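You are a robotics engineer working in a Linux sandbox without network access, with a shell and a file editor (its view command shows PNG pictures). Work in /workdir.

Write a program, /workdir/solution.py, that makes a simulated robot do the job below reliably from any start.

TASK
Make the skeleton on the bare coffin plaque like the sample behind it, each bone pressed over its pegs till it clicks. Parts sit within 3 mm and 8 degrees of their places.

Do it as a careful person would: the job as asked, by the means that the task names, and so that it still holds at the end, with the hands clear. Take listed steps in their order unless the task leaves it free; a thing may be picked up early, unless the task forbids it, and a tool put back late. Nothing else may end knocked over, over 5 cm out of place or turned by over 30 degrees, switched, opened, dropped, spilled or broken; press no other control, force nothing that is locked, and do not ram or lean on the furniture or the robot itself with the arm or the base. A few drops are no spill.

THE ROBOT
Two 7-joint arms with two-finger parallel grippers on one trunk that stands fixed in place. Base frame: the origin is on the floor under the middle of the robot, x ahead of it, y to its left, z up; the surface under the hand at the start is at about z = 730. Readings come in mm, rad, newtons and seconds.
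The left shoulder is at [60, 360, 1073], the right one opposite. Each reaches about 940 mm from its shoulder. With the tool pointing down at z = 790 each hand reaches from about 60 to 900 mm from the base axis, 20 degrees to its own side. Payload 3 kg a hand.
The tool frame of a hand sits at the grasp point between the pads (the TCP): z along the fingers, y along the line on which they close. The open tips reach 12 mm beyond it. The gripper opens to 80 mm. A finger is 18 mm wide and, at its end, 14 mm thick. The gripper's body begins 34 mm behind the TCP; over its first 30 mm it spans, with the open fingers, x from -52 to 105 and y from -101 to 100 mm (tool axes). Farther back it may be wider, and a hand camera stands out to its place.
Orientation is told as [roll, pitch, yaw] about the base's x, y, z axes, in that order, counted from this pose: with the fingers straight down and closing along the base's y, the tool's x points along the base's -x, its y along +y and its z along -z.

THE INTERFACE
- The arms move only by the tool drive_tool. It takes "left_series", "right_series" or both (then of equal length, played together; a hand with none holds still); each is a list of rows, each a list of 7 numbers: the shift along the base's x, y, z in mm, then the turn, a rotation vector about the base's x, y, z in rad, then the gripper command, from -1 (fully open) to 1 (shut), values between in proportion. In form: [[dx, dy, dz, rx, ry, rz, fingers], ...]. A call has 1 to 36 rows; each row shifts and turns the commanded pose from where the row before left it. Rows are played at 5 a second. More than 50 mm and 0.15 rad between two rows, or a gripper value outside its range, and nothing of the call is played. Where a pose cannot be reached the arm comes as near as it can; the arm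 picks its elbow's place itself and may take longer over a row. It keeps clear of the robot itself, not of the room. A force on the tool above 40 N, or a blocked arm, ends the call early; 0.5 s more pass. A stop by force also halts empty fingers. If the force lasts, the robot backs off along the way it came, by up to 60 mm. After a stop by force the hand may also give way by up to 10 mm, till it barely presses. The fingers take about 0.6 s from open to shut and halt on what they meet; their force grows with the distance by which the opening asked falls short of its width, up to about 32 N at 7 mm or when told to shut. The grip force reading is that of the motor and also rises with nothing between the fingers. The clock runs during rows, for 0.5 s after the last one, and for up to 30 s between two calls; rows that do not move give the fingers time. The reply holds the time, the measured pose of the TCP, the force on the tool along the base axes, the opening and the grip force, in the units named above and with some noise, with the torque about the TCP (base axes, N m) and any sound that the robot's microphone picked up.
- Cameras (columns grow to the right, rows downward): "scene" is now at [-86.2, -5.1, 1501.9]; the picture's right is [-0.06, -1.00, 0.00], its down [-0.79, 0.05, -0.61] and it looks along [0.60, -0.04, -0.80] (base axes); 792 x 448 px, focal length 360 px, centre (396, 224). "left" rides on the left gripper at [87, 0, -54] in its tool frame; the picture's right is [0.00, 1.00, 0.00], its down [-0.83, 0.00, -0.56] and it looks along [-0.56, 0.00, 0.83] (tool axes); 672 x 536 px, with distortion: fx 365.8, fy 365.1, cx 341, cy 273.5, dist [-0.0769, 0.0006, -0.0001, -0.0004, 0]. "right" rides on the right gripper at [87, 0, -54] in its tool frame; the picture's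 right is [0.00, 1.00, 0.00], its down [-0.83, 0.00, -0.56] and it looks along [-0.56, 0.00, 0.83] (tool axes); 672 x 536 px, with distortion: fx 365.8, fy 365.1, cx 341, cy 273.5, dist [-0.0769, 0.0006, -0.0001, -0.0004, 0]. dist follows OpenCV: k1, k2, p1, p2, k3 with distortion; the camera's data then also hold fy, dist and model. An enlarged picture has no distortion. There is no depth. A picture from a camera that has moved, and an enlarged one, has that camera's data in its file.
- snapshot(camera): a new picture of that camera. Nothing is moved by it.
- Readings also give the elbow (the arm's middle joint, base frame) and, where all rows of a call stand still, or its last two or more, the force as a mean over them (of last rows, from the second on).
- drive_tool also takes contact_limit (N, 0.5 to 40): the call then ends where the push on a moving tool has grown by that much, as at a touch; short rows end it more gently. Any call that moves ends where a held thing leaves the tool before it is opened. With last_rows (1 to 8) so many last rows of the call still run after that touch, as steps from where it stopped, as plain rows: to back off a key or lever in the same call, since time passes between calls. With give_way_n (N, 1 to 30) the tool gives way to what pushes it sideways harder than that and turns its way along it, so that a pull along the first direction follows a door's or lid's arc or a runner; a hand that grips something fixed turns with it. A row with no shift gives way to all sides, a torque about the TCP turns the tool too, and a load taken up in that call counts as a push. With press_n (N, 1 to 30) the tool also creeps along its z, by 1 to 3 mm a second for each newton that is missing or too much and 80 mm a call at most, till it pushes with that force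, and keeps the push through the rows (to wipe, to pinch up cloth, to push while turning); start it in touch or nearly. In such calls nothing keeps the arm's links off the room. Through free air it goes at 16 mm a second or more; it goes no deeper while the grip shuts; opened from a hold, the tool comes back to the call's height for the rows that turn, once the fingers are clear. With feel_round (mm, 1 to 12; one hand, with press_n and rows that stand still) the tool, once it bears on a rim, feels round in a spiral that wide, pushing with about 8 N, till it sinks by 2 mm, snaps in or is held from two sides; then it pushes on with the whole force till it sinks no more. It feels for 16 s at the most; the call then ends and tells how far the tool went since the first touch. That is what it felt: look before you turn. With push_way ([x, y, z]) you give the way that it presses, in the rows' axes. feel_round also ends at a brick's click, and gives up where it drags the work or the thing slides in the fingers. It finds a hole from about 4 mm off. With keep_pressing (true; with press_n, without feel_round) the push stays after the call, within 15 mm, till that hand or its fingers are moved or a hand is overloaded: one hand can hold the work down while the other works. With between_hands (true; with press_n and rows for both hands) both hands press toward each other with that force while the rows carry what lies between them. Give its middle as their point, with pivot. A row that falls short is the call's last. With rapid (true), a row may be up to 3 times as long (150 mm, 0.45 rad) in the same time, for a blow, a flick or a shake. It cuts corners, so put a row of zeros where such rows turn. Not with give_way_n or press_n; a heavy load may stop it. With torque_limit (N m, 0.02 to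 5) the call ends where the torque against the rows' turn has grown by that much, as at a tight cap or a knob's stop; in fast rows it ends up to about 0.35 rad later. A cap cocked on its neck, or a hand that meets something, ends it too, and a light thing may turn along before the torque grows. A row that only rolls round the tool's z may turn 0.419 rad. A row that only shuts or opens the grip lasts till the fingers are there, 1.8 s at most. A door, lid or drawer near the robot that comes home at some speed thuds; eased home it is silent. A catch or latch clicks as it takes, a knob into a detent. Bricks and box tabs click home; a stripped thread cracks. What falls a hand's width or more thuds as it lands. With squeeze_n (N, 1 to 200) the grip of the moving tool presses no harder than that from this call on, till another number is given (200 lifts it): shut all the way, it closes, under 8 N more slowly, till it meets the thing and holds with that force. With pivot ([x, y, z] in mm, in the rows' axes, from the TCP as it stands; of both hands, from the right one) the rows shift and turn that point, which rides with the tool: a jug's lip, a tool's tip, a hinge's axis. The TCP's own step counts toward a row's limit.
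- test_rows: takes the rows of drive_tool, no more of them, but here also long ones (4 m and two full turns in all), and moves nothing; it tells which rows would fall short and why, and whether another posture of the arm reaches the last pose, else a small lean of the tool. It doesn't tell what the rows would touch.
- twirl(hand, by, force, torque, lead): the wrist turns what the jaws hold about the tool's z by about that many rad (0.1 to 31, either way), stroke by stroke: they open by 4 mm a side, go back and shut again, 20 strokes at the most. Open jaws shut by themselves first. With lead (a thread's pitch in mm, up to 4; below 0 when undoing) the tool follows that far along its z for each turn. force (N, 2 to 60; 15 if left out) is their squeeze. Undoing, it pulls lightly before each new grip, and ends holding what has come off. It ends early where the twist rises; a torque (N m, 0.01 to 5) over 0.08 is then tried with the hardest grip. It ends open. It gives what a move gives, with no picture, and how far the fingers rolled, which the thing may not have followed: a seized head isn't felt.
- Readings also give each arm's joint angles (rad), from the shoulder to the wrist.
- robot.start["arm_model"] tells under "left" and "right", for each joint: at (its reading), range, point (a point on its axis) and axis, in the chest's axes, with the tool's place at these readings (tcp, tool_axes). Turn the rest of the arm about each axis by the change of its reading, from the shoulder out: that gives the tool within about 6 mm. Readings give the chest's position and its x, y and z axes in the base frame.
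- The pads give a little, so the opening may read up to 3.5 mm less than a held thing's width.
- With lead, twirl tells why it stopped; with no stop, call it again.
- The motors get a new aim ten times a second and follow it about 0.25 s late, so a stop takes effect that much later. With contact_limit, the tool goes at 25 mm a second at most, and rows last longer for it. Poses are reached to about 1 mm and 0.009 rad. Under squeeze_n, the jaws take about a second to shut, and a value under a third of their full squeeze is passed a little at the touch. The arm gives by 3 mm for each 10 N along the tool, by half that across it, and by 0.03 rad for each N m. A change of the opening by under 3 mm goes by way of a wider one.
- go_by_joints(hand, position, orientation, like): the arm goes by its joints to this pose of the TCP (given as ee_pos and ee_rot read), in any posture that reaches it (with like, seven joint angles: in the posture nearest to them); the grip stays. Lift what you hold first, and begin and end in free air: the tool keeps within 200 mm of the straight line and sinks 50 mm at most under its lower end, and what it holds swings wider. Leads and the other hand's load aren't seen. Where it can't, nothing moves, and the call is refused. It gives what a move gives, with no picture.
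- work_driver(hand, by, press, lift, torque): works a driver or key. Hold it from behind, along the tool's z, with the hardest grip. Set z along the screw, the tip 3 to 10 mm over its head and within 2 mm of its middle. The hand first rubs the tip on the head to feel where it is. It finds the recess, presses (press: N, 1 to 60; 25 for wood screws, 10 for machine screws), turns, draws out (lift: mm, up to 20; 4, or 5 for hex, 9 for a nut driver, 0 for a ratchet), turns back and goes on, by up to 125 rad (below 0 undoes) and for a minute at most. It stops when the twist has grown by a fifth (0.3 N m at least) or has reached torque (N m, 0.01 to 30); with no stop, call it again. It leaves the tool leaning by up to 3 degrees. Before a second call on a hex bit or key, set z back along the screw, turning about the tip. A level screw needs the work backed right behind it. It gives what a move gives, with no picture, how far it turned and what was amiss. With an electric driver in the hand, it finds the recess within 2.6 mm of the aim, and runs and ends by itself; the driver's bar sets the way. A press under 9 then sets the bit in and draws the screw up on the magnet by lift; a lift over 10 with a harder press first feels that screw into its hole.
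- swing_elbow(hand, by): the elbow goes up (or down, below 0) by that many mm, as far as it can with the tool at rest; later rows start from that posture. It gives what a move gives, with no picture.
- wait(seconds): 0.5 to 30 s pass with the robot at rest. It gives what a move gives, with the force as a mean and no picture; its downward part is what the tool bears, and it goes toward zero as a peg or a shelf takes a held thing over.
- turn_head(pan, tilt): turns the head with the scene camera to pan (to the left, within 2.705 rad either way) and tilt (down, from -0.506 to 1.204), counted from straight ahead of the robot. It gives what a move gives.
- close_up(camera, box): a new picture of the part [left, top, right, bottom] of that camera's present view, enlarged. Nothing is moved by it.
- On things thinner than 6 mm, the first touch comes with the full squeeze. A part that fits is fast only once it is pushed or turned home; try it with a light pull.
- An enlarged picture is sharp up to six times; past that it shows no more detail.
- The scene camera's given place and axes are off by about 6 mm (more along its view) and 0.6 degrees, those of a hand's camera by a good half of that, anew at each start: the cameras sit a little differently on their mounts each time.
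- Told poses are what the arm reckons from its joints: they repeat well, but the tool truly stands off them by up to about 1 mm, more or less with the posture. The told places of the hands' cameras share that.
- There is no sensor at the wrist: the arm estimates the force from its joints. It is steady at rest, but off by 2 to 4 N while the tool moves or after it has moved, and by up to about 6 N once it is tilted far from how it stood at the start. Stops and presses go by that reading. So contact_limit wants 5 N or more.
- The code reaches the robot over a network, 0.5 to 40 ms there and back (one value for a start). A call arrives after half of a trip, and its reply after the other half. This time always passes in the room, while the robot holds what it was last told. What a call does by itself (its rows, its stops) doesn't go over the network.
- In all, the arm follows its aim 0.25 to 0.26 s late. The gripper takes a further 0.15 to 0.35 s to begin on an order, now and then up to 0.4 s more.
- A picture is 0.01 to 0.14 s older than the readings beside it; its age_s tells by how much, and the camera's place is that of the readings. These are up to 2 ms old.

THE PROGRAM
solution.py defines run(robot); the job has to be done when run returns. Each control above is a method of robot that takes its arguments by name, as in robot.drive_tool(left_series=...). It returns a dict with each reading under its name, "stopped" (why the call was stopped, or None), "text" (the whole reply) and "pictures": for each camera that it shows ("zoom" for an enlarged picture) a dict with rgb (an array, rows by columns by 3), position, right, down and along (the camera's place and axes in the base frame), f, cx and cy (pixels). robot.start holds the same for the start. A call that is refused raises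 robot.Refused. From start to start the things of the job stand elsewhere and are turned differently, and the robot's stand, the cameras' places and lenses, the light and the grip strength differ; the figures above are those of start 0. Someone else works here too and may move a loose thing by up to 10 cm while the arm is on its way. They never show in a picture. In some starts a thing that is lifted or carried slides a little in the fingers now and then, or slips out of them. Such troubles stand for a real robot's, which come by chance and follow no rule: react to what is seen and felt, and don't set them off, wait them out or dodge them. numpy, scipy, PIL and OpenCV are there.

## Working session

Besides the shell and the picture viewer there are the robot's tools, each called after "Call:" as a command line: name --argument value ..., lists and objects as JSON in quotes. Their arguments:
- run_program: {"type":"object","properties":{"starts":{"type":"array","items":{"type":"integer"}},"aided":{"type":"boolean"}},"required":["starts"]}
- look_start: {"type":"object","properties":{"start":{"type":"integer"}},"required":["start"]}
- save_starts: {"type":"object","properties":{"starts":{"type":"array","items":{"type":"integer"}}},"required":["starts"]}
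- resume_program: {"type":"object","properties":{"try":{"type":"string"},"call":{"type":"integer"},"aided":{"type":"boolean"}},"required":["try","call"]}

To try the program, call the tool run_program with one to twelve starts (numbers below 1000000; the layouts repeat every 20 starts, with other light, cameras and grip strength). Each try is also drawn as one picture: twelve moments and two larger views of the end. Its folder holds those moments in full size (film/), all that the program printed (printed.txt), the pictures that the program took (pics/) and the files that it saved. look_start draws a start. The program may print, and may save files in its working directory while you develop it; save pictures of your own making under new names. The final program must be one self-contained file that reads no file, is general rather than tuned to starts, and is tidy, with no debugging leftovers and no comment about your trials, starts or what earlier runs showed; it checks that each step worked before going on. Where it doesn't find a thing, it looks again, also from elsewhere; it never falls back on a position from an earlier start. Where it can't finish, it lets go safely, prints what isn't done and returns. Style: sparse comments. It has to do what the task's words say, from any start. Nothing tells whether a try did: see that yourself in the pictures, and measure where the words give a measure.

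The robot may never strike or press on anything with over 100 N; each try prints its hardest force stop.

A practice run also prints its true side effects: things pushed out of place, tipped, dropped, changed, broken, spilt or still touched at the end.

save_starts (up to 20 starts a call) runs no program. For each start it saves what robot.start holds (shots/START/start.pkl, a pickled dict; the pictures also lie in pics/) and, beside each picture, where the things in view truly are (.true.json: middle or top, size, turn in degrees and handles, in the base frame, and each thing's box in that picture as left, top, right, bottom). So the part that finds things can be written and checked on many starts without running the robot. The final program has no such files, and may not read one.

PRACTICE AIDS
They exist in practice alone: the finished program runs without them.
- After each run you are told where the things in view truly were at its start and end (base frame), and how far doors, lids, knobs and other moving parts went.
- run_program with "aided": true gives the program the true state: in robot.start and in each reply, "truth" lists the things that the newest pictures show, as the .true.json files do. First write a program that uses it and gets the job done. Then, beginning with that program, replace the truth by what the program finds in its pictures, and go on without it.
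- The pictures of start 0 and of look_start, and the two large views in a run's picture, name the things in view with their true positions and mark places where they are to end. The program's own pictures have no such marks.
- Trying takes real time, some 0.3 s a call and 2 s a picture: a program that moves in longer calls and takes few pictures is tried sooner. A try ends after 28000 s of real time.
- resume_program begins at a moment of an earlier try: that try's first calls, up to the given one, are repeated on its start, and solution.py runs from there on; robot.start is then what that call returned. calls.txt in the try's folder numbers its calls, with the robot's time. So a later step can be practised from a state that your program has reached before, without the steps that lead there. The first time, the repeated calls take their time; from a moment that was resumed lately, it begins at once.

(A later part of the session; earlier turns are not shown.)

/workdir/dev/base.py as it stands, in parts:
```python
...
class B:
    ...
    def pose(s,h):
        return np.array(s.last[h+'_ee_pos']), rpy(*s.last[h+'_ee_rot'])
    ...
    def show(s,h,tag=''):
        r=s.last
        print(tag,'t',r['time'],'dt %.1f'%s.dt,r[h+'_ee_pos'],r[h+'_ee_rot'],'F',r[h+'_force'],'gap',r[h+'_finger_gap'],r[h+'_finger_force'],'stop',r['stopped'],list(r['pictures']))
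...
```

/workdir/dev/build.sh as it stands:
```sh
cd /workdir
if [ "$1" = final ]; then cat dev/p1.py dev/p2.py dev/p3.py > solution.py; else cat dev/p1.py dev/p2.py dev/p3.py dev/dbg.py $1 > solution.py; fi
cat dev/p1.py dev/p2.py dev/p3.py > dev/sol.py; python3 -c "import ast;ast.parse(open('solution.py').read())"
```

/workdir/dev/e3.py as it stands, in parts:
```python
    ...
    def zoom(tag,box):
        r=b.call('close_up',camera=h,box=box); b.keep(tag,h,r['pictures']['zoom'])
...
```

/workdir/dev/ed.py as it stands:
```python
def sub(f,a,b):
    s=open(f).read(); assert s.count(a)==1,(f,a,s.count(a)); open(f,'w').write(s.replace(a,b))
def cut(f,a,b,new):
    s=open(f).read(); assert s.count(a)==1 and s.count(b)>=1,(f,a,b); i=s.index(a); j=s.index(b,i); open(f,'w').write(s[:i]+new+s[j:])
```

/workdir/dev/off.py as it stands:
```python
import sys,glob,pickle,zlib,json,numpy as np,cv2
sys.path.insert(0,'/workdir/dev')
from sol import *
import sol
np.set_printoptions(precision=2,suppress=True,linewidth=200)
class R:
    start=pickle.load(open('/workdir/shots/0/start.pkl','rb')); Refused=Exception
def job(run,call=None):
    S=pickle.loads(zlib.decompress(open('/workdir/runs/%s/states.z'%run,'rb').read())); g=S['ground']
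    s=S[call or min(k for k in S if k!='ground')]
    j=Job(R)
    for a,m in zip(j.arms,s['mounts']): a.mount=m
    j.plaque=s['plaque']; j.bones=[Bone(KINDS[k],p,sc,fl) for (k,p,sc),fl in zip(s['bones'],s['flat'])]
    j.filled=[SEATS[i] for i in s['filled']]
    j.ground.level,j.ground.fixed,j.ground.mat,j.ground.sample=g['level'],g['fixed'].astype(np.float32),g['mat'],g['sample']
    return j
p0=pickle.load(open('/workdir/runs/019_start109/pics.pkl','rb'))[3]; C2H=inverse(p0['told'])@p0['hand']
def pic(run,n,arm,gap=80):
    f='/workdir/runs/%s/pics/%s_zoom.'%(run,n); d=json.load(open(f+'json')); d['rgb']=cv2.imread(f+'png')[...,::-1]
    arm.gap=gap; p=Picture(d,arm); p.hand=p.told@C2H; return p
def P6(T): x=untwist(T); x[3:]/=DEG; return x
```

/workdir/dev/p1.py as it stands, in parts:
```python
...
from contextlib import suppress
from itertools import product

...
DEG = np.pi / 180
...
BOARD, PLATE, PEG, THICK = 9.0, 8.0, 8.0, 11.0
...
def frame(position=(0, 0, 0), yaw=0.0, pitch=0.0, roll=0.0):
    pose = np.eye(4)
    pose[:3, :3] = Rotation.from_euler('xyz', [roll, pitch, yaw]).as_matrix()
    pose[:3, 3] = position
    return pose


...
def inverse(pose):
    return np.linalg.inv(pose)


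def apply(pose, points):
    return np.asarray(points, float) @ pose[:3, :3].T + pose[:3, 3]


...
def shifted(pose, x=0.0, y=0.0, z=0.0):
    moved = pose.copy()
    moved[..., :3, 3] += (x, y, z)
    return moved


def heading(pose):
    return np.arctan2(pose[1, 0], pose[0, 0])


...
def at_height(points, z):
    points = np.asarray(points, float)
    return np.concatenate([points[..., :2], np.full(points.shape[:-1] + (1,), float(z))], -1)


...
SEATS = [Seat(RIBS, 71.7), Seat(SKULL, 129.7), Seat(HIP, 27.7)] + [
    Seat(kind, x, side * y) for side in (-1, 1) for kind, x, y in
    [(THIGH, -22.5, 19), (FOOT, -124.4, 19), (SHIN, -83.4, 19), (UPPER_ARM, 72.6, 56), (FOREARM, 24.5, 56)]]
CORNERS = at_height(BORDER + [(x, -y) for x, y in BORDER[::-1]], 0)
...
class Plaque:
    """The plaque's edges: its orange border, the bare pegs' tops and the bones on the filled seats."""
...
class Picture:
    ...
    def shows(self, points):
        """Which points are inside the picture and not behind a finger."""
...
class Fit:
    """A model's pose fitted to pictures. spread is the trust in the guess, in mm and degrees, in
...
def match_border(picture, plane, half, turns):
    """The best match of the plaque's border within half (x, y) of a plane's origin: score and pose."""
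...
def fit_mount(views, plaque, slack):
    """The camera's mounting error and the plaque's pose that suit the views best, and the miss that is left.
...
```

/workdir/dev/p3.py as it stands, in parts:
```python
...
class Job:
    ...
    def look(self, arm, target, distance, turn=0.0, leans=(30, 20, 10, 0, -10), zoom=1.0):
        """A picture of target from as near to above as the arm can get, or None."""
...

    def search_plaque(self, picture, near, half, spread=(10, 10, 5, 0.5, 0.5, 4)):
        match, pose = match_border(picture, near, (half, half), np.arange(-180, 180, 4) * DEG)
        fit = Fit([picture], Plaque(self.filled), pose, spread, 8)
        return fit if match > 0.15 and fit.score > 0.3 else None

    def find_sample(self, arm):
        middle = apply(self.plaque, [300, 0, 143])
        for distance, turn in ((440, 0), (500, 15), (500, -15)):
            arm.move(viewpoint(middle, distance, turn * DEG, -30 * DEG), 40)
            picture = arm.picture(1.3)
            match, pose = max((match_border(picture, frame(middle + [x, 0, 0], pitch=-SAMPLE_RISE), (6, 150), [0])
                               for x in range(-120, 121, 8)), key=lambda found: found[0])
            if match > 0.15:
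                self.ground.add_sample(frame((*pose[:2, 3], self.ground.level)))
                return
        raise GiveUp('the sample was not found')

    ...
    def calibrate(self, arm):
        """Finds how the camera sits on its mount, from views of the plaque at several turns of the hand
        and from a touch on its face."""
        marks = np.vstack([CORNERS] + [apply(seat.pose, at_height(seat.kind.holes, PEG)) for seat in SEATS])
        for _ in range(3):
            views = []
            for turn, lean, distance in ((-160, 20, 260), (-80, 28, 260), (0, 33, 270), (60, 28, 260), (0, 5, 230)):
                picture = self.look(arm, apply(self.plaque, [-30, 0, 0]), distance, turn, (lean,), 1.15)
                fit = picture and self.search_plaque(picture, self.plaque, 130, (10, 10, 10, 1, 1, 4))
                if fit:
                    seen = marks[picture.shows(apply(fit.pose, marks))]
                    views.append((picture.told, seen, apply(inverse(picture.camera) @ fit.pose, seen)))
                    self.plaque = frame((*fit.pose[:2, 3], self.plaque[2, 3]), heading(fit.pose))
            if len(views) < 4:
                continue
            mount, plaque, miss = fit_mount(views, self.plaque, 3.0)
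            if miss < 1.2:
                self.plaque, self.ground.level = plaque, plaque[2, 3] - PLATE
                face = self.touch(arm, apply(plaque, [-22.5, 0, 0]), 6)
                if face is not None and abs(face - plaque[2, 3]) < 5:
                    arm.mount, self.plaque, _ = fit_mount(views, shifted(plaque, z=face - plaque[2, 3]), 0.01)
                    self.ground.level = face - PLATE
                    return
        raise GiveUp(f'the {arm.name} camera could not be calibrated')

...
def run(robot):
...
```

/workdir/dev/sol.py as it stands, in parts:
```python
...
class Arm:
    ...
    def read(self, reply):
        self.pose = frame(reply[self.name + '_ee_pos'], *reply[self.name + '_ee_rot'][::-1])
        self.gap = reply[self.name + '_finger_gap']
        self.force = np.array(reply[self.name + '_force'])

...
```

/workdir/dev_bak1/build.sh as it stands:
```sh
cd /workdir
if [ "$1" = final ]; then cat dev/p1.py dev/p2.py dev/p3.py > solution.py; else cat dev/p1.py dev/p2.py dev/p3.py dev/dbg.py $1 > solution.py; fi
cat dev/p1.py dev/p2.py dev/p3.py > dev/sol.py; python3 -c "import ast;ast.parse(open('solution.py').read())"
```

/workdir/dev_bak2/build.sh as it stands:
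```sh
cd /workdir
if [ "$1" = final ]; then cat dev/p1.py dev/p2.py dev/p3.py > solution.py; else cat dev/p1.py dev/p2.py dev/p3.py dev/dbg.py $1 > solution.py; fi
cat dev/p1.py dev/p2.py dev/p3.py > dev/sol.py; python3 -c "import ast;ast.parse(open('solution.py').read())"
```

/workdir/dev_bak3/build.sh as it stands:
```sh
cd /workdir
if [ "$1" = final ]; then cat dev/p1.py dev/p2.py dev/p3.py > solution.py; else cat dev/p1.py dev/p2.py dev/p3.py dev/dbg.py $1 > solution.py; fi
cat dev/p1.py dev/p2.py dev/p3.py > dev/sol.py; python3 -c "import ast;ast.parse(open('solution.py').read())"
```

```bash
cd /workdir/dev; python3 - <<'E'
from ed import *
cut('p3.py',"    def search_plaque(","    def find_sample(",'''    def search_plaque(self, picture, near, half, spread=(10, 10, 10, 1, 1, 4)):
        """The best fit of the plaque within half of near, tried at the heights that spread allows."""
        matches = [match_border(picture, shifted(near, z=z), (half, half), np.arange(-180, 180, 4) * DEG)
                   for z in np.arange(-1, 1.1, 0.5) * spread[2]]
        fits = [Fit([picture], Plaque(self.filled), pose, spread, 8) for match, pose in matches if match > 0.15]
        return max((fit for fit in fits if fit.score > 0.3), key=lambda fit: fit.score, default=None)

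''')
cut('p3.py',"        for _ in range(3):\n            views = []","                self.plaque, self.ground.level = plaque,",'''        for swing in (0, 12, -12, 24):
            views = []
            for turn, lean, distance in ((-160, 20, 260), (-80, 28, 260), (0, 33, 270), (60, 28, 260), (0, 5, 230)):
                picture = self.look(arm, apply(self.plaque, [-30, 0, 0]), distance, turn + swing, (lean,), 1.15)
                fit = picture and self.search_plaque(picture, self.plaque, 130)
                if fit:
                    seen = marks[picture.shows(apply(fit.pose, marks))]
                    views.append((picture.told, seen, apply(inverse(picture.camera) @ fit.pose, seen)))
                    self.plaque = frame((*fit.pose[:2, 3], self.plaque[2, 3]), heading(fit.pose))
            if len(views) < 4:
                continue
            if fit_mount(views, self.plaque, 3.0)[2] > 1.2:
                views = min(combinations(views, 4), key=lambda some: fit_mount(some, self.plaque, 3.0)[2])
            mount, plaque, miss = fit_mount(views, self.plaque, 3.0)
            if miss < 1.2:
''')
sub('p1.py',"from itertools import product","from itertools import combinations, product")
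E
cd ..; sh dev/build.sh final; cd dev; cat > t13.py <<'E'
from off import *
from multiprocessing import Pool
import time
marks = np.vstack([CORNERS] + [apply(seat.pose, at_height(seat.kind.holes, PEG)) for seat in SEATS])
def one(run):
    out=[]
    names=[f.split('/')[-1][:3] for f in sorted(glob.glob('/workdir/runs/%s/pics/*zoom.png'%run))]
    for k,first in ((0,2),(1,10)):
      if run.endswith('135') and k: continue
      s='%s %d'%(run,k)
      for dz in (-7,0,7):
        j=Job(R); arm=j.arms[k]; off=frame((0,0,dz))
        def P(n):
            p=pic(run,n,arm); p.told=p.told@off; p.camera=p.told.copy(); return p
        t=time.process_time()
        fit=j.search_plaque(pic(run,names[0],arm) if k else P(names[0]),frame((650,0,j.ground.level+PLATE)),400); t=time.process_time()-t
        j.plaque=frame(fit.pose[:3,3]*[1,1,0]+[0,0,j.ground.level+PLATE],heading(fit.pose))
        views=[]; sc=[]
        for n in names[first:first+5]:
            p=P(n); fit=j.search_plaque(p,j.plaque,130); sc.append(fit.score if fit else 0)
            if fit:
                seen=marks[p.shows(apply(fit.pose,marks))]; views.append((p.told,seen,apply(inverse(p.camera)@fit.pose,seen)))
                j.plaque=frame((*fit.pose[:2,3],j.plaque[2,3]),heading(fit.pose))
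        mount,pl,miss=fit_mount(views,j.plaque,3.0)
        s+=' | %.2f m%.2f mz%5.1f z%5.1f'%(min(sc),miss,mount[2,3],pl[2,3]-747)
      out.append(s+' t%.1f'%t)
    return '\n'.join(out)
if __name__=='__main__':
    for r in Pool(2).imap(one,[r.split('/')[-1] for g in sys.argv[1:] for r in sorted(glob.glob('/workdir/runs/'+g))]): print(r,flush=True)
E
time OMP_NUM_THREADS=1 timeout 570 python3 t13.py '029*' '028*'
```

```text
029_start130 0 | 0.71 m0.37 mz  6.8 z -0.2 | 0.70 m0.39 mz -0.1 z -0.3 | 0.70 m0.39 mz -7.0 z -0.4 t0.7
029_start130 1 | 0.68 m0.35 mz  2.7 z  1.0 | 0.68 m0.36 mz -4.2 z  0.9 | 0.68 m0.35 mz-11.0 z  0.8 t0.8
029_start131 0 | 0.69 m0.27 mz  9.1 z -0.7 | 0.70 m0.25 mz  2.3 z -0.8 | 0.70 m0.24 mz -4.5 z -0.9 t0.7
029_start131 1 | 0.71 m0.31 mz  5.3 z -0.3 | 0.71 m0.28 mz -1.4 z -0.6 | 0.71 m0.27 mz -8.2 z -0.7 t0.7
029_start132 0 | 0.67 m0.31 mz -5.5 z  0.1 | 0.67 m0.31 mz-12.3 z -0.0 | 0.67 m0.37 mz-19.6 z  0.4 t0.8
029_start132 1 | 0.68 m0.30 mz -1.8 z  0.3 | 0.68 m0.30 mz -8.7 z  0.2 | 0.66 m0.30 mz-15.5 z  0.1 t0.8
029_start133 0 | 0.69 m0.25 mz 14.8 z -0.4 | 0.68 m0.24 mz  8.0 z -0.6 | 0.69 m0.23 mz  1.2 z -0.7 t0.8
029_start133 1 | 0.80 m0.20 mz  3.3 z  0.1 | 0.80 m0.18 mz -3.5 z -0.0 | 0.79 m0.19 mz-10.4 z -0.0 t0.8
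029_start134 0 | 0.79 m0.19 mz  6.9 z -0.6 | 0.79 m0.19 mz  0.0 z -0.8 | 0.80 m0.19 mz -6.9 z -0.8 t0.8
029_start134 1 | 0.67 m0.38 mz 10.0 z  0.6 | 0.67 m0.38 mz  3.1 z  0.5 | 0.67 m0.37 mz -3.8 z  0.3 t0.8
029_start135 0 | 0.73 m0.30 mz -0.5 z -1.3 | 0.72 m0.38 mz -7.2 z -1.3 | 0.76 m0.38 mz-14.0 z -1.4 t0.8
029_start136 0 | 0.72 m0.26 mz -3.3 z -0.4 | 0.71 m0.26 mz-10.1 z -0.3 | 0.71 m0.24 mz-17.0 z -0.6 t0.7
029_start136 1 | 0.75 m0.28 mz -1.3 z -0.1 | 0.76 m0.23 mz -8.3 z -0.2 | 0.74 m0.24 mz-15.2 z -0.4 t0.8
029_start137 0 | 0.58 m0.42 mz  3.7 z  0.1 | 0.57 m0.49 mz -3.0 z  0.3 | 0.58 m0.48 mz -9.5 z  0.1 t0.8
029_start137 1 | 0.68 m0.39 mz  4.5 z  0.6 | 0.67 m0.39 mz -2.1 z  0.2 | 0.66 m0.44 mz -9.1 z  0.2 t0.8
029_start138 0 | 0.68 m0.33 mz -3.7 z -0.2 | 0.71 m0.34 mz-10.6 z -0.3 | 0.68 m0.34 mz-17.4 z -0.4 t0.8
029_start138 1 | 0.78 m0.20 mz 10.3 z  0.2 | 0.79 m0.20 mz  3.4 z  0.1 | 0.79 m0.20 mz -3.5 z -0.0 t0.8
029_start139 0 | 0.72 m0.28 mz  1.6 z -0.6 | 0.72 m0.28 mz -5.2 z -0.7 | 0.71 m0.29 mz-12.0 z -0.7 t0.8
029_start139 1 | 0.77 m0.25 mz  5.2 z  1.5 | 0.79 m0.25 mz -1.6 z  1.4 | 0.77 m0.25 mz -8.5 z  1.2 t0.7
028_start115 0 | 0.71 m0.43 mz 11.1 z -0.7 | 0.71 m0.43 mz  4.3 z -0.8 | 0.71 m0.43 mz -2.6 z -0.9 t0.7
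028_start115 1 | 0.69 m0.34 mz  4.0 z  0.4 | 0.70 m0.33 mz -3.0 z  0.4 | 0.71 m0.34 mz -9.7 z  0.1 t0.6
028_start121 0 | 0.80 m0.25 mz  8.3 z -0.5 | 0.80 m0.26 mz  1.3 z -0.6 | 0.80 m0.25 mz -5.5 z -0.7 t0.6
028_start121 1 | 0.65 m0.45 mz  4.9 z  0.7 | 0.66 m0.44 mz -2.0 z  0.6 | 0.66 m0.51 mz -8.8 z  0.4 t0.7
028_start127 0 | 0.79 m0.27 mz  7.7 z  0.4 | 0.78 m0.28 mz  0.8 z  0.3 | 0.78 m0.29 mz -6.3 z  0.5 t0.7
028_start127 1 | 0.00 m0.30 mz  7.5 z  0.1 | 0.00 m0.25 mz  0.7 z -0.3 | 0.00 m0.25 mz -6.0 z -0.5 t0.7
028_start129 0 | 0.72 m0.23 mz  7.3 z -0.3 | 0.72 m0.24 mz  0.4 z -0.4 | 0.72 m0.24 mz -6.5 z -0.5 t0.7
028_start129 1 | 0.71 m0.23 mz  3.3 z  0.3 | 0.70 m0.28 mz -3.9 z  0.6 | 0.68 m0.29 mz-10.7 z  0.5 t0.7
real	3m19.228s
user	6m20.220s
sys	0m0.514s
```

```bash
cd /workdir; python3 - <<'E'
import glob,pickle,zlib,numpy as np,cv2
out=[]
for f in sorted(glob.glob('runs/0[12][0-9]_*/states.z')):
    try: S=pickle.loads(zlib.decompress(open(f,'rb').read()))
    except Exception: continue
    if 'ground' not in S: continue
    s=S[min(k for k in S if k!='ground')]
    out.append(np.round(S['ground']['sample'][:2,3]-s['plaque'][:2,3]).astype(int).tolist())
print(out)
f=sorted(glob.glob('runs/029_start131/pics/*zoom.png'))[-2]
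cv2.imwrite('/tmp/show.png',cv2.resize(cv2.imread(f),(560,446)))
E
```

```text
[[295, 0], [296, -5], [297, -2], [300, 2], [297, -2], [295, -1], [301, -4], [293, 3], [301, 1], [297, -2], [290, 4], [302, -5], [296, 1], [291, 1], [297, 0], [297, 0], [305, 3], [294, 0], [294, -2], [292, -1], [320, -50], [295, 3], [300, -5], [301, -3], [308, 0], [289, 4], [299, -2], [301, -2], [301, -4], [302, -5], [303, -2], [294, -4], [322, -42], [309, 4], [303, -2], [293, 5], [297, 1], [301, 4], [302, 1]]
```

View /tmp/show.png

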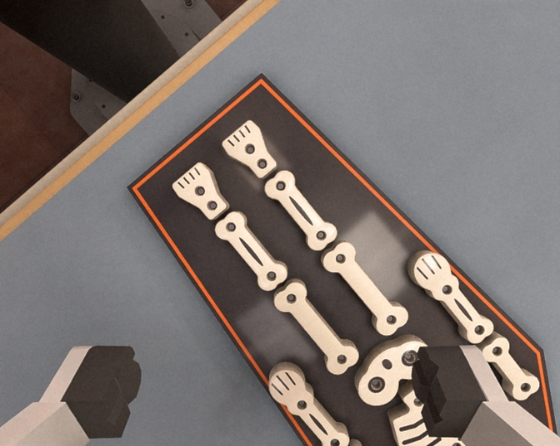

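```bash
cd /workdir; sh dev/build.sh
```

```text
(no output)
```

Call:
run_program --starts '[135,140,141,142,143,144,145,146,147,148,149,153]'

```text
start 135: the program ran to its end; ended at 567 s after 419 calls; force stops 0; side effects: none; picture: runs/030_start135/film.png
truly, at the start (base frame, mm): coffin plaque middle [715.0, 26.0, 747.0], turned -90.0 degrees; skull middle [855.0, -232.0, 744.0], turned -134.0 degrees; rib cage middle [891.0, 262.0, 744.0], turned 103.0 degrees; hip bone middle [735.0, -290.0, 744.0], turned -13.0 degrees; upper arm bone middle [640.0, 186.0, 744.0], turned -75.0 degrees; upper arm bone middle [824.0, -140.0, 744.0], turned -120.0 degrees; forearm bone middle [728.0, 205.0, 744.0], turned 107.0 degrees; forearm bone middle [705.0, -227.0, 744.0], turned -70.0 degrees; thigh bone middle [716.0, 356.0, 744.0], turned -82.0 degrees; thigh bone middle [639.0, -134.0, 744.0], turned -102.0 degrees; shin bone middle [715.0, 271.0, 744.0], turned -115.0 degrees; shin bone middle [743.0, -121.0, 744.0], turned -159.0 degrees; foot bone middle [627.0, 269.0, 744.0], turned -60.0 degrees; foot bone middle [637.0, -214.0, 744.0], turned -48.0 degrees; ball of twine middle [735.0, 497.0, 766.0], turned -84.0 degrees; skeleton kit board middle [810.0, 25.0, 734.0], turned -90.0 degrees
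truly, at the end (base frame, mm): coffin plaque middle [715.0, 26.0, 747.0], turned -90.0 degrees; skull middle [842.0, 25.0, 753.0], turned -90.0 degrees; rib cage middle [787.0, 25.0, 753.0], turned -90.0 degrees; hip bone middle [743.0, 25.0, 753.0], turned -90.0 degrees; upper arm bone middle [789.0, 81.0, 753.0], turned 89.0 degrees; upper arm bone middle [788.0, -31.0, 753.0], turned -91.0 degrees; forearm bone middle [731.0, 82.0, 753.0], turned -90.0 degrees; forearm bone middle [730.0, -30.0, 753.0], turned -90.0 degrees; thigh bone middle [693.0, 45.0, 753.0], turned 89.0 degrees; thigh bone middle [693.0, 7.0, 753.0], turned 89.0 degrees; shin bone middle [632.0, 45.0, 753.0], turned -90.0 degrees; shin bone middle [632.0, 7.0, 753.0], turned -90.0 degrees; foot bone middle [588.0, 45.0, 753.0], turned -91.0 degrees; foot bone middle [588.0, 7.0, 753.0], turned -90.0 degrees; ball of twine middle [735.0, 497.0, 766.0], turned -84.0 degrees
All bones clicked home and were seen in place.

start 140: the program ran to its end; ended at 439 s after 363 calls; force stops 0; side effects: none; picture: runs/030_start140/film.png
truly, at the start (base frame, mm): coffin plaque middle [525.0, -65.0, 747.0], turned -90.0 degrees; skull middle [347.0, -212.0, 744.0], turned -159.0 degrees; rib cage middle [625.0, 246.0, 744.0], turned -131.0 degrees; hip bone middle [555.0, -400.0, 744.0], turned -80.0 degrees; upper arm bone middle [466.0, 83.0, 744.0], turned 122.0 degrees; upper arm bone middle [635.0, -230.0, 744.0], turned -120.0 degrees; forearm bone middle [561.0, 102.0, 744.0], turned -100.0 degrees; forearm bone middle [512.0, -324.0, 744.0], turned 170.0 degrees; thigh bone middle [525.0, 265.0, 744.0], turned -82.0 degrees; thigh bone middle [450.0,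 -225.0, 744.0], turned -102.0 degrees; shin bone middle [533.0, 163.0, 744.0], turned 0.0 degrees; shin bone middle [531.0, -214.0, 744.0], turned 11.0 degrees; foot bone middle [437.0, 178.0, 744.0], turned -60.0 degrees; foot bone middle [432.0, -314.0, 744.0], turned -105.0 degrees; ball of twine middle [452.0, 385.0, 766.0], turned -103.0 degrees; skeleton kit board middle [620.0, -65.0, 734.0], turned -90.0 degrees
truly, at the end (base frame, mm): coffin plaque middle [527.0, -64.0, 747.0], turned -90.0 degrees; skull middle [654.0, -64.0, 753.0], turned -90.0 degrees; rib cage middle [599.0, -64.0, 753.0], turned -90.0 degrees; hip bone middle [555.0, -64.0, 753.0], turned -90.0 degrees; upper arm bone middle [600.0, -8.0, 753.0], turned 90.0 degrees; upper arm bone middle [600.0, -120.0, 753.0], turned -90.0 degrees; forearm bone middle [542.0, -8.0, 753.0], turned -90.0 degrees; forearm bone middle [542.0, -120.0, 753.0], turned -90.0 degrees; thigh bone middle [505.0, -45.0, 753.0], turned -90.0 degrees; thigh bone middle [505.0, -83.0, 753.0], turned -90.0 degrees; shin bone middle [444.0, -45.0, 753.0], turned 90.0 degrees; shin bone middle [444.0, -83.0, 753.0], turned -90.0 degrees; foot bone middle [399.0, -45.0, 753.0], turned -89.0 degrees; foot bone middle [399.0, -83.0, 753.0], turned -91.0 degrees; ball of twine middle [452.0, 385.0, 766.0], turned -103.0 degrees; winding peg middle [615.0, 472.0, 761.0], turned -90.0 degrees
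All bones clicked home and were seen in place.

start 141: the program ran to its end; ended at 522 s after 421 calls; force stops 0; side effects: none; picture: runs/030_start141/film.png
truly, at the start (base frame, mm): coffin plaque middle [575.0, -15.0, 747.0], turned -90.0 degrees; skull middle [717.0, -280.0, 744.0], turned -20.0 degrees; rib cage middle [678.0, 345.0, 744.0], turned -116.0 degrees; hip bone middle [625.0, -343.0, 744.0], turned 40.0 degrees; upper arm bone middle [500.0, 145.0, 744.0], turned -75.0 degrees; upper arm bone middle [703.0, -183.0, 744.0], turned -96.0 degrees; forearm bone middle [611.0, 152.0, 744.0], turned -100.0 degrees; forearm bone middle [566.0, -268.0, 744.0], turned -70.0 degrees; thigh bone middle [575.0, 315.0, 744.0], turned -82.0 degrees; thigh bone middle [502.0, -194.0, 744.0], turned -102.0 degrees; shin bone middle [575.0, 230.0, 744.0], turned -115.0 degrees; shin bone middle [605.0, -172.0, 744.0], turned 131.0 degrees; foot bone middle [487.0, 229.0, 744.0], turned -60.0 degrees; foot bone middle [461.0, -257.0, 744.0], turned 165.0 degrees; skeleton kit board middle [670.0, -15.0, 734.0], turned -90.0 degrees; ball of twine middle [533.0, 446.0, 766.0], turned -107.0 degrees
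truly, at the end (base frame, mm): coffin plaque middle [576.0, -15.0, 747.0], turned -90.0 degrees; skull middle [704.0, -15.0, 753.0], turned -90.0 degrees; rib cage middle [649.0, -15.0, 753.0], turned -90.0 degrees; hip bone middle [604.0, -15.0, 753.0], turned -90.0 degrees; upper arm bone middle [649.0, 41.0, 753.0], turned -90.0 degrees; upper arm bone middle [649.0, -71.0, 753.0], turned -89.0 degrees; forearm bone middle [592.0, 41.0, 753.0], turned -91.0 degrees; forearm bone middle [592.0, -71.0, 753.0], turned -90.0 degrees; thigh bone middle [554.0, 4.0, 753.0], turned -90.0 degrees; thigh bone middle [554.0, -34.0, 753.0], turned -90.0 degrees; shin bone middle [493.0, 4.0, 753.0], turned -91.0 degrees; shin bone middle [493.0, -34.0, 753.0], turned 90.0 degrees; foot bone middle [449.0, 5.0, 753.0], turned -90.0 degrees; foot bone middle [449.0, -33.0, 753.0], turned -90.0 degrees; ball of twine middle [533.0, 446.0, 766.0], turned -107.0 degrees; winding peg middle [665.0, 478.0, 761.0], turned -90.0 degrees
All bones clicked home and were seen in place.

start 142: the program ran to its end; ended at 678 s after 530 calls; force stops 0; side effects: none; picture: runs/030_start142/film.png
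truly, at the start (base frame, mm): coffin plaque middle [625.0, -65.0, 747.0], turned -90.0 degrees; skull middle [483.0, -376.0, 744.0], turned -152.0 degrees; rib cage middle [510.0, 252.0, 744.0], turned 97.0 degrees; hip bone middle [655.0, -400.0, 744.0], turned -80.0 degrees; upper arm bone middle [531.0, 90.0, 744.0], turned 122.0 degrees; upper arm bone middle [735.0, -230.0, 744.0], turned -120.0 degrees; forearm bone middle [661.0, 102.0, 744.0], turned -100.0 degrees; forearm bone middle [616.0, -318.0, 744.0], turned -70.0 degrees; thigh bone middle [625.0, 265.0, 744.0], turned -82.0 degrees; thigh bone middle [550.0, -225.0, 744.0], turned -102.0 degrees; shin bone middle [625.0, 180.0, 744.0], turned -115.0 degrees; shin bone middle [641.0, -250.0, 744.0], turned -13.0 degrees; foot bone middle [537.0, 179.0, 744.0], turned -60.0 degrees; foot bone middle [532.0, -314.0, 744.0], turned -105.0 degrees; ball of twine middle [583.0, 394.0, 766.0], turned -77.0 degrees; skeleton kit board middle [720.0, -65.0, 734.0], turned -90.0 degrees
truly, at the end (base frame, mm): coffin plaque middle [626.0, -65.0, 747.0], turned -90.0 degrees; skull middle [754.0, -65.0, 753.0], turned -90.0 degrees; rib cage middle [699.0, -65.0, 753.0], turned -90.0 degrees; hip bone middle [654.0, -65.0, 753.0], turned -90.0 degrees; upper arm bone middle [700.0, -9.0, 753.0], turned -89.0 degrees; upper arm bone middle [699.0, -121.0, 753.0], turned -90.0 degrees; forearm bone middle [642.0, -9.0, 753.0], turned -90.0 degrees; forearm bone middle [642.0, -121.0, 753.0], turned -90.0 degrees; thigh bone middle [604.0, -46.0, 753.0], turned -90.0 degrees; thigh bone middle [604.0, -84.0, 753.0], turned -90.0 degrees; shin bone middle [543.0, -46.0, 753.0], turned -91.0 degrees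; shin bone middle [543.0, -84.0, 753.0], turned -90.0 degrees; foot bone middle [499.0, -45.0, 753.0], turned -90.0 degrees; foot bone middle [499.0, -83.0, 753.0], turned -90.0 degrees; ball of twine middle [583.0, 394.0, 766.0], turned -77.0 degrees; winding peg middle [715.0, 472.0, 761.0], turned -90.0 degrees
All bones clicked home and were seen in place.

start 143: the program ran to its end; ended at 462 s after 356 calls; force stops 0; side effects: none; picture: runs/030_start143/film.png
truly, at the start (base frame, mm): coffin plaque middle [625.0, -15.0, 747.0], turned -90.0 degrees; skull middle [822.0, -285.0, 744.0], turned -106.0 degrees; rib cage middle [741.0, 262.0, 744.0], turned -159.0 degrees; hip bone middle [655.0, -350.0, 744.0], turned -80.0 degrees; upper arm bone middle [550.0, 145.0, 744.0], turned -75.0 degrees; upper arm bone middle [735.0, -180.0, 744.0], turned -120.0 degrees; forearm bone middle [661.0, 152.0, 744.0], turned -100.0 degrees; forearm bone middle [616.0, -268.0, 744.0], turned -70.0 degrees; thigh bone middle [605.0, 307.0, 744.0], turned 25.0 degrees; thigh bone middle [535.0, -157.0, 744.0], turned 135.0 degrees; shin bone middle [621.0, 220.0, 744.0], turned 69.0 degrees; shin bone middle [645.0, -180.0, 744.0], turned -84.0 degrees; foot bone middle [537.0, 229.0, 744.0], turned -60.0 degrees; foot bone middle [532.0, -264.0, 744.0], turned -105.0 degrees; ball of twine middle [623.0, 448.0, 766.0], turned -64.0 degrees; skeleton kit board middle [720.0, -15.0, 734.0], turned -90.0 degrees
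truly, at the end (base frame, mm): coffin plaque middle [627.0, -15.0, 747.0], turned -90.0 degrees; skull middle [754.0, -14.0, 753.0], turned -90.0 degrees; rib cage middle [699.0, -14.0, 753.0], turned -90.0 degrees; hip bone middle [655.0, -14.0, 753.0], turned -90.0 degrees; upper arm bone middle [700.0, 42.0, 753.0], turned 90.0 degrees; upper arm bone middle [700.0, -70.0, 753.0], turned 90.0 degrees; forearm bone middle [643.0, 42.0, 753.0], turned -90.0 degrees; forearm bone middle [643.0, -70.0, 753.0], turned -90.0 degrees; thigh bone middle [605.0, 4.0, 753.0], turned 90.0 degrees; thigh bone middle [605.0, -34.0, 753.0], turned 90.0 degrees; shin bone middle [544.0, 4.0, 753.0], turned 90.0 degrees; shin bone middle [544.0, -34.0, 753.0], turned -90.0 degrees; foot bone middle [500.0, 4.0, 753.0], turned -90.0 degrees; foot bone middle [500.0, -34.0, 753.0], turned -90.0 degrees; ball of twine middle [623.0, 448.0, 766.0], turned -64.0 degrees; winding peg middle [715.0, 478.0, 761.0], turned -90.0 degrees
All bones clicked home and were seen in place.

start 144: the program ran to its end; ended at 480 s after 392 calls; force stops 0; side effects: none; picture: runs/030_start144/film.png
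truly, at the start (base frame, mm): coffin plaque middle [525.0, 35.0, 747.0], turned -90.0 degrees; skull middle [372.0, -293.0, 744.0], turned -99.0 degrees; rib cage middle [421.0, 352.0, 744.0], turned 29.0 degrees; hip bone middle [556.0, -286.0, 744.0], turned -120.0 degrees; upper arm bone middle [450.0, 195.0, 744.0], turned -75.0 degrees; upper arm bone middle [635.0, -130.0, 744.0], turned -120.0 degrees; forearm bone middle [561.0, 202.0, 744.0], turned -100.0 degrees; forearm bone middle [516.0, -218.0, 744.0], turned -70.0 degrees; thigh bone middle [525.0, 365.0, 744.0], turned -82.0 degrees; thigh bone middle [450.0, -125.0, 744.0], turned -102.0 degrees; shin bone middle [528.0, 294.0, 744.0], turned 113.0 degrees; shin bone middle [545.0, -130.0, 744.0], turned -84.0 degrees; foot bone middle [437.0, 278.0, 744.0], turned -60.0 degrees; foot bone middle [432.0, -214.0, 744.0], turned -105.0 degrees; ball of twine middle [509.0, 494.0, 766.0], turned -68.0 degrees; winding peg middle [615.0, 528.0, 761.0], turned -90.0 degrees
truly, at the end (base frame, mm): coffin plaque middle [526.0, 34.0, 747.0], turned -90.0 degrees; skull middle [654.0, 34.0, 753.0], turned -90.0 degrees; rib cage middle [599.0, 34.0, 753.0], turned -90.0 degrees; hip bone middle [554.0, 34.0, 753.0], turned -90.0 degrees; upper arm bone middle [599.0, 90.0, 753.0], turned -91.0 degrees; upper arm bone middle [599.0, -22.0, 753.0], turned -90.0 degrees; forearm bone middle [542.0, 90.0, 753.0], turned -90.0 degrees; forearm bone middle [542.0, -22.0, 753.0], turned -90.0 degrees; thigh bone middle [504.0, 53.0, 753.0], turned -90.0 degrees; thigh bone middle [504.0, 15.0, 753.0], turned -91.0 degrees; shin bone middle [444.0, 53.0, 753.0], turned 90.0 degrees; shin bone middle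 [443.0, 15.0, 753.0], turned -90.0 degrees; foot bone middle [399.0, 53.0, 753.0], turned -90.0 degrees; foot bone middle [399.0, 15.0, 753.0], turned -90.0 degrees; ball of twine middle [509.0, 494.0, 766.0], turned -68.0 degrees; winding peg middle [615.0, 528.0, 761.0], turned -90.0 degrees
All bones clicked home and were seen in place.

start 145: the program ran to its end; ended at 499 s after 388 calls; force stops 0; side effects: none; picture: runs/030_start145/film.png
truly, at the start (base frame, mm): coffin plaque middle [625.0, -65.0, 747.0], turned -90.0 degrees; skull middle [567.0, -426.0, 744.0], turned 31.0 degrees; rib cage middle [753.0, 291.0, 744.0], turned -165.0 degrees; hip bone middle [655.0, -400.0, 744.0], turned -80.0 degrees; upper arm bone middle [561.0, 104.0, 744.0], turned 23.0 degrees; upper arm bone middle [750.0, -240.0, 744.0], turned -176.0 degrees; forearm bone middle [661.0, 102.0, 744.0], turned -100.0 degrees; forearm bone middle [616.0, -318.0, 744.0], turned -70.0 degrees; thigh bone middle [631.0, 235.0, 744.0], turned -46.0 degrees; thigh bone middle [550.0, -225.0, 744.0], turned -102.0 degrees; shin bone middle [644.0, 160.0, 744.0], turned -143.0 degrees; shin bone middle [645.0, -230.0, 744.0], turned -84.0 degrees; foot bone middle [537.0, 179.0, 744.0], turned -60.0 degrees; foot bone middle [532.0, -314.0, 744.0], turned -105.0 degrees; skeleton kit board middle [720.0, -65.0, 734.0], turned -90.0 degrees; ball of twine middle [563.0, 412.0, 766.0], turned -100.0 degrees
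truly, at the end (base frame, mm): coffin plaque middle [626.0, -65.0, 747.0], turned -90.0 degrees; skull middle [753.0, -66.0, 753.0], turned -90.0 degrees; rib cage middle [698.0, -66.0, 753.0], turned -90.0 degrees; hip bone middle [654.0, -65.0, 753.0], turned -90.0 degrees; upper arm bone middle [699.0, -9.0, 753.0], turned -90.0 degrees; upper arm bone middle [699.0, -121.0, 753.0], turned 89.0 degrees; forearm bone middle [642.0, -9.0, 753.0], turned -90.0 degrees; forearm bone middle [641.0, -121.0, 753.0], turned -91.0 degrees; thigh bone middle [604.0, -46.0, 753.0], turned -90.0 degrees; thigh bone middle [604.0, -84.0, 753.0], turned -90.0 degrees; shin bone middle [543.0, -46.0, 753.0], turned -90.0 degrees; shin bone middle [543.0, -84.0, 753.0], turned -91.0 degrees; foot bone middle [499.0, -46.0, 753.0], turned -91.0 degrees; foot bone middle [499.0, -83.0, 753.0], turned -92.0 degrees; ball of twine middle [563.0, 412.0, 766.0], turned -100.0 degrees; winding peg middle [715.0, 472.0, 761.0], turned -90.0 degrees
All bones clicked home and were seen in place.

start 146: the program ran to its end; ended at 469 s after 391 calls; force stops 0; side effects: none; picture: runs/030_start146/film.png
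truly, at the start (base frame, mm): coffin plaque middle [525.0, -15.0, 747.0], turned -90.0 degrees; skull middle [644.0, -342.0, 744.0], turned -44.0 degrees; hip bone middle [555.0, -350.0, 744.0], turned -80.0 degrees; upper arm bone middle [450.0, 145.0, 744.0], turned -75.0 degrees; upper arm bone middle [614.0, -175.0, 744.0], turned 117.0 degrees; forearm bone middle [561.0, 152.0, 744.0], turned -100.0 degrees; forearm bone middle [495.0, -256.0, 744.0], turned 142.0 degrees; thigh bone middle [509.0, 308.0, 744.0], turned -137.0 degrees; thigh bone middle [450.0, -175.0, 744.0], turned -102.0 degrees; shin bone middle [525.0, 230.0, 744.0], turned -115.0 degrees; shin bone middle [545.0, -180.0, 744.0], turned -84.0 degrees; foot bone middle [429.0, -250.0, 744.0], turned -171.0 degrees; ball of twine middle [490.0, 458.0, 766.0], turned -93.0 degrees; winding peg middle [615.0, 478.0, 761.0], turned -90.0 degrees; winding peg middle [660.0, 478.0, 761.0], turned -90.0 degrees; skeleton kit board middle [620.0, -15.0, 734.0], turned -90.0 degrees
truly, at the end (base frame, mm): coffin plaque middle [527.0, -15.0, 747.0], turned -90.0 degrees; skull middle [655.0, -15.0, 753.0], turned -90.0 degrees; rib cage middle [599.0, -15.0, 753.0], turned -90.0 degrees; hip bone middle [555.0, -15.0, 753.0], turned -90.0 degrees; upper arm bone middle [600.0, 41.0, 753.0], turned -91.0 degrees; upper arm bone middle [600.0, -71.0, 753.0], turned 90.0 degrees; forearm bone middle [543.0, 41.0, 753.0], turned -90.0 degrees; forearm bone middle [543.0, -71.0, 753.0], turned -90.0 degrees; thigh bone middle [505.0, 4.0, 753.0], turned -90.0 degrees; thigh bone middle [505.0, -34.0, 753.0], turned -90.0 degrees; shin bone middle [444.0, 4.0, 753.0], turned -90.0 degrees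; shin bone middle [444.0, -34.0, 753.0], turned -90.0 degrees; foot bone middle [400.0, 5.0, 753.0], turned -90.0 degrees; foot bone middle [400.0, -33.0, 753.0], turned -90.0 degrees; ball of twine middle [490.0, 458.0, 766.0], turned -93.0 degrees; winding peg middle [615.0, 478.0, 761.0], turned -90.0 degrees
All bones clicked home and were seen in place.

start 147: the program ran to its end; ended at 567 s after 414 calls; force stops 0; side effects: none; picture: runs/030_start147/film.png
truly, at the start (base frame, mm): coffin plaque middle [725.0, 135.0, 747.0], turned -90.0 degrees; skull middle [904.0, -152.0, 744.0], turned 143.0 degrees; rib cage middle [813.0, 423.0, 744.0], turned 28.0 degrees; hip bone middle [755.0, -200.0, 744.0], turned -80.0 degrees; upper arm bone middle [650.0, 295.0, 744.0], turned -75.0 degrees; upper arm bone middle [811.0, -43.0, 744.0], turned 81.0 degrees; forearm bone middle [761.0, 302.0, 744.0], turned -100.0 degrees; forearm bone middle [715.0, -118.0, 744.0], turned -10.0 degrees; thigh bone middle [725.0, 465.0, 744.0], turned -82.0 degrees; thigh bone middle [650.0, -25.0, 744.0], turned -102.0 degrees; shin bone middle [725.0, 380.0, 744.0], turned -115.0 degrees; shin bone middle [745.0, -30.0, 744.0], turned -84.0 degrees; foot bone middle [637.0, 379.0, 744.0], turned -60.0 degrees; foot bone middle [632.0, -114.0, 744.0], turned -105.0 degrees; ball of twine middle [683.0, 601.0, 766.0], turned -89.0 degrees
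truly, at the end (base frame, mm): coffin plaque middle [725.0, 135.0, 747.0], turned -90.0 degrees; skull middle [853.0, 135.0, 753.0], turned -90.0 degrees; rib cage middle [797.0, 135.0, 753.0], turned -90.0 degrees; hip bone middle [753.0, 135.0, 753.0], turned -90.0 degrees; upper arm bone middle [798.0, 191.0, 753.0], turned 90.0 degrees; upper arm bone middle [798.0, 79.0, 753.0], turned 90.0 degrees; forearm bone middle [741.0, 191.0, 753.0], turned -90.0 degrees; forearm bone middle [741.0, 79.0, 753.0], turned -90.0 degrees; thigh bone middle [703.0, 154.0, 753.0], turned -90.0 degrees; thigh bone middle [703.0, 116.0, 753.0], turned 90.0 degrees; shin bone middle [642.0, 154.0, 753.0], turned -90.0 degrees; shin bone middle [642.0, 116.0, 753.0], turned 90.0 degrees; foot bone middle [598.0, 154.0, 753.0], turned -91.0 degrees; foot bone middle [598.0, 116.0, 753.0], turned -91.0 degrees; ball of twine middle [683.0, 601.0, 766.0], turned -89.0 degrees
All bones clicked home and were seen in place.

start 148: the program ran to its end; ended at 481 s after 382 calls; force stops 0; side effects: none; picture: runs/030_start148/film.png
truly, at the start (base frame, mm): coffin plaque middle [625.0, 85.0, 747.0], turned -90.0 degrees; skull middle [561.0, -264.0, 744.0], turned -155.0 degrees; rib cage middle [754.0, 357.0, 744.0], turned 36.0 degrees; hip bone middle [655.0, -250.0, 744.0], turned -80.0 degrees; upper arm bone middle [550.0, 245.0, 744.0], turned -75.0 degrees; upper arm bone middle [735.0, -80.0, 744.0], turned -120.0 degrees; forearm bone middle [661.0, 252.0, 744.0], turned -100.0 degrees; forearm bone middle [610.0, -173.0, 744.0], turned 3.0 degrees; thigh bone middle [632.0, 400.0, 744.0], turned 127.0 degrees; thigh bone middle [550.0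, -75.0, 744.0], turned -102.0 degrees; shin bone middle [625.0, 330.0, 744.0], turned -115.0 degrees; shin bone middle [633.0, -98.0, 744.0], turned -58.0 degrees; foot bone middle [516.0, 318.0, 744.0], turned 23.0 degrees; foot bone middle [532.0, -164.0, 744.0], turned -105.0 degrees; skeleton kit board middle [720.0, 85.0, 734.0], turned -90.0 degrees; ball of twine middle [604.0, 537.0, 766.0], turned -74.0 degrees
truly, at the end (base frame, mm): coffin plaque middle [626.0, 84.0, 747.0], turned -90.0 degrees; skull middle [753.0, 84.0, 753.0], turned -90.0 degrees; rib cage middle [698.0, 84.0, 753.0], turned -90.0 degrees; hip bone middle [654.0, 84.0, 753.0], turned -90.0 degrees; upper arm bone middle [699.0, 140.0, 753.0], turned -91.0 degrees; upper arm bone middle [699.0, 28.0, 753.0], turned -89.0 degrees; forearm bone middle [642.0, 140.0, 753.0], turned -90.0 degrees; forearm bone middle [642.0, 28.0, 753.0], turned -90.0 degrees; thigh bone middle [604.0, 103.0, 753.0], turned 90.0 degrees; thigh bone middle [604.0, 65.0, 753.0], turned -90.0 degrees; shin bone middle [543.0, 103.0, 753.0], turned -90.0 degrees; shin bone middle [543.0, 65.0, 753.0], turned 90.0 degrees; foot bone middle [499.0, 103.0, 753.0], turned -90.0 degrees; foot bone middle [499.0, 65.0, 753.0], turned -89.0 degrees; ball of twine middle [604.0, 537.0, 766.0], turned -74.0 degrees; winding peg middle [715.0, 578.0, 761.0], turned -90.0 degrees
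All bones clicked home and were seen in place.

start 149: the program ran to its end; ended at 595 s after 445 calls; force stops 0; side effects: none; picture: runs/030_start149/film.png
truly, at the start (base frame, mm): coffin plaque middle [675.0, 85.0, 747.0], turned -90.0 degrees; skull middle [741.0, -147.0, 744.0], turned 91.0 degrees; rib cage middle [882.0, 312.0, 744.0], turned 29.0 degrees; hip bone middle [705.0, -250.0, 744.0], turned -80.0 degrees; upper arm bone middle [600.0, 245.0, 744.0], turned -75.0 degrees; upper arm bone middle [767.0, -68.0, 744.0], turned -155.0 degrees; forearm bone middle [711.0, 252.0, 744.0], turned -100.0 degrees; forearm bone middle [666.0, -168.0, 744.0], turned -70.0 degrees; thigh bone middle [694.0, 401.0, 744.0], turned 89.0 degrees; thigh bone middle [600.0, -75.0, 744.0], turned -102.0 degrees; shin bone middle [675.0, 330.0, 744.0], turned -115.0 degrees; shin bone middle [685.0, -69.0, 744.0], turned -43.0 degrees; foot bone middle [565.0, 323.0, 744.0], turned 32.0 degrees; foot bone middle [582.0, -164.0, 744.0], turned -105.0 degrees
truly, at the end (base frame, mm): coffin plaque middle [675.0, 85.0, 747.0], turned -90.0 degrees; skull middle [802.0, 85.0, 753.0], turned -90.0 degrees; rib cage middle [747.0, 85.0, 753.0], turned -90.0 degrees; hip bone middle [703.0, 85.0, 753.0], turned -90.0 degrees; upper arm bone middle [748.0, 141.0, 753.0], turned 90.0 degrees; upper arm bone middle [748.0, 29.0, 753.0], turned -91.0 degrees; forearm bone middle [691.0, 141.0, 753.0], turned -90.0 degrees; forearm bone middle [691.0, 29.0, 753.0], turned -90.0 degrees; thigh bone middle [653.0, 104.0, 753.0], turned 90.0 degrees; thigh bone middle [653.0, 66.0, 753.0], turned 90.0 degrees; shin bone middle [592.0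, 104.0, 753.0], turned -90.0 degrees; shin bone middle [592.0, 66.0, 753.0], turned 90.0 degrees; foot bone middle [548.0, 104.0, 753.0], turned -90.0 degrees; foot bone middle [548.0, 66.0, 753.0], turned -90.0 degrees; ball of twine middle [666.0, 520.0, 766.0], turned -90.0 degrees; winding peg middle [765.0, 578.0, 761.0], turned -90.0 degrees
All bones clicked home and were seen in place.

start 153: the program ran to its end; ended at 466 s after 374 calls; force stops 0; side effects: none; picture: runs/030_start153/film.png
truly, at the start (base frame, mm): coffin plaque middle [525.0, 35.0, 747.0], turned -90.0 degrees; skull middle [709.0, -226.0, 744.0], turned -76.0 degrees; rib cage middle [692.0, 329.0, 744.0], turned 79.0 degrees; hip bone middle [555.0, -300.0, 744.0], turned -80.0 degrees; upper arm bone middle [450.0, 195.0, 744.0], turned -75.0 degrees; upper arm bone middle [615.0, -115.0, 744.0], turned 24.0 degrees; forearm bone middle [561.0, 202.0, 744.0], turned -100.0 degrees; forearm bone middle [516.0, -218.0, 744.0], turned -70.0 degrees; thigh bone middle [525.0, 365.0, 744.0], turned -82.0 degrees; thigh bone middle [434.0, -106.0, 744.0], turned 133.0 degrees; shin bone middle [520.0, 263.0, 744.0], turned 28.0 degrees; shin bone middle [545.0, -130.0, 744.0], turned -84.0 degrees; foot bone middle [437.0, 278.0, 744.0], turned -60.0 degrees; foot bone middle [415.0, -211.0, 744.0], turned -163.0 degrees; ball of twine middle [515.0, 516.0, 766.0], turned -100.0 degrees; winding peg middle [615.0, 528.0, 761.0], turned -90.0 degrees
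truly, at the end (base frame, mm): coffin plaque middle [529.0, 35.0, 747.0], turned -90.0 degrees; skull middle [656.0, 34.0, 753.0], turned -90.0 degrees; rib cage middle [601.0, 35.0, 753.0], turned -90.0 degrees; hip bone middle [557.0, 35.0, 753.0], turned -90.0 degrees; upper arm bone middle [602.0, 91.0, 753.0], turned -91.0 degrees; upper arm bone middle [601.0, -21.0, 753.0], turned -91.0 degrees; forearm bone middle [544.0, 91.0, 753.0], turned -91.0 degrees; forearm bone middle [544.0, -21.0, 753.0], turned -90.0 degrees; thigh bone middle [507.0, 54.0, 753.0], turned -90.0 degrees; thigh bone middle [506.0, 16.0, 753.0], turned -90.0 degrees; shin bone middle [446.0, 55.0, 753.0], turned 89.0 degrees; shin bone middle [445.0, 17.0, 753.0], turned -90.0 degrees; foot bone middle [401.0, 55.0, 753.0], turned -91.0 degrees; foot bone middle [401.0, 17.0, 753.0], turned -91.0 degrees; ball of twine middle [515.0, 516.0, 766.0], turned -100.0 degrees; winding peg middle [615.0, 528.0, 761.0], turned -90.0 degrees
All bones clicked home and were seen in place.
```

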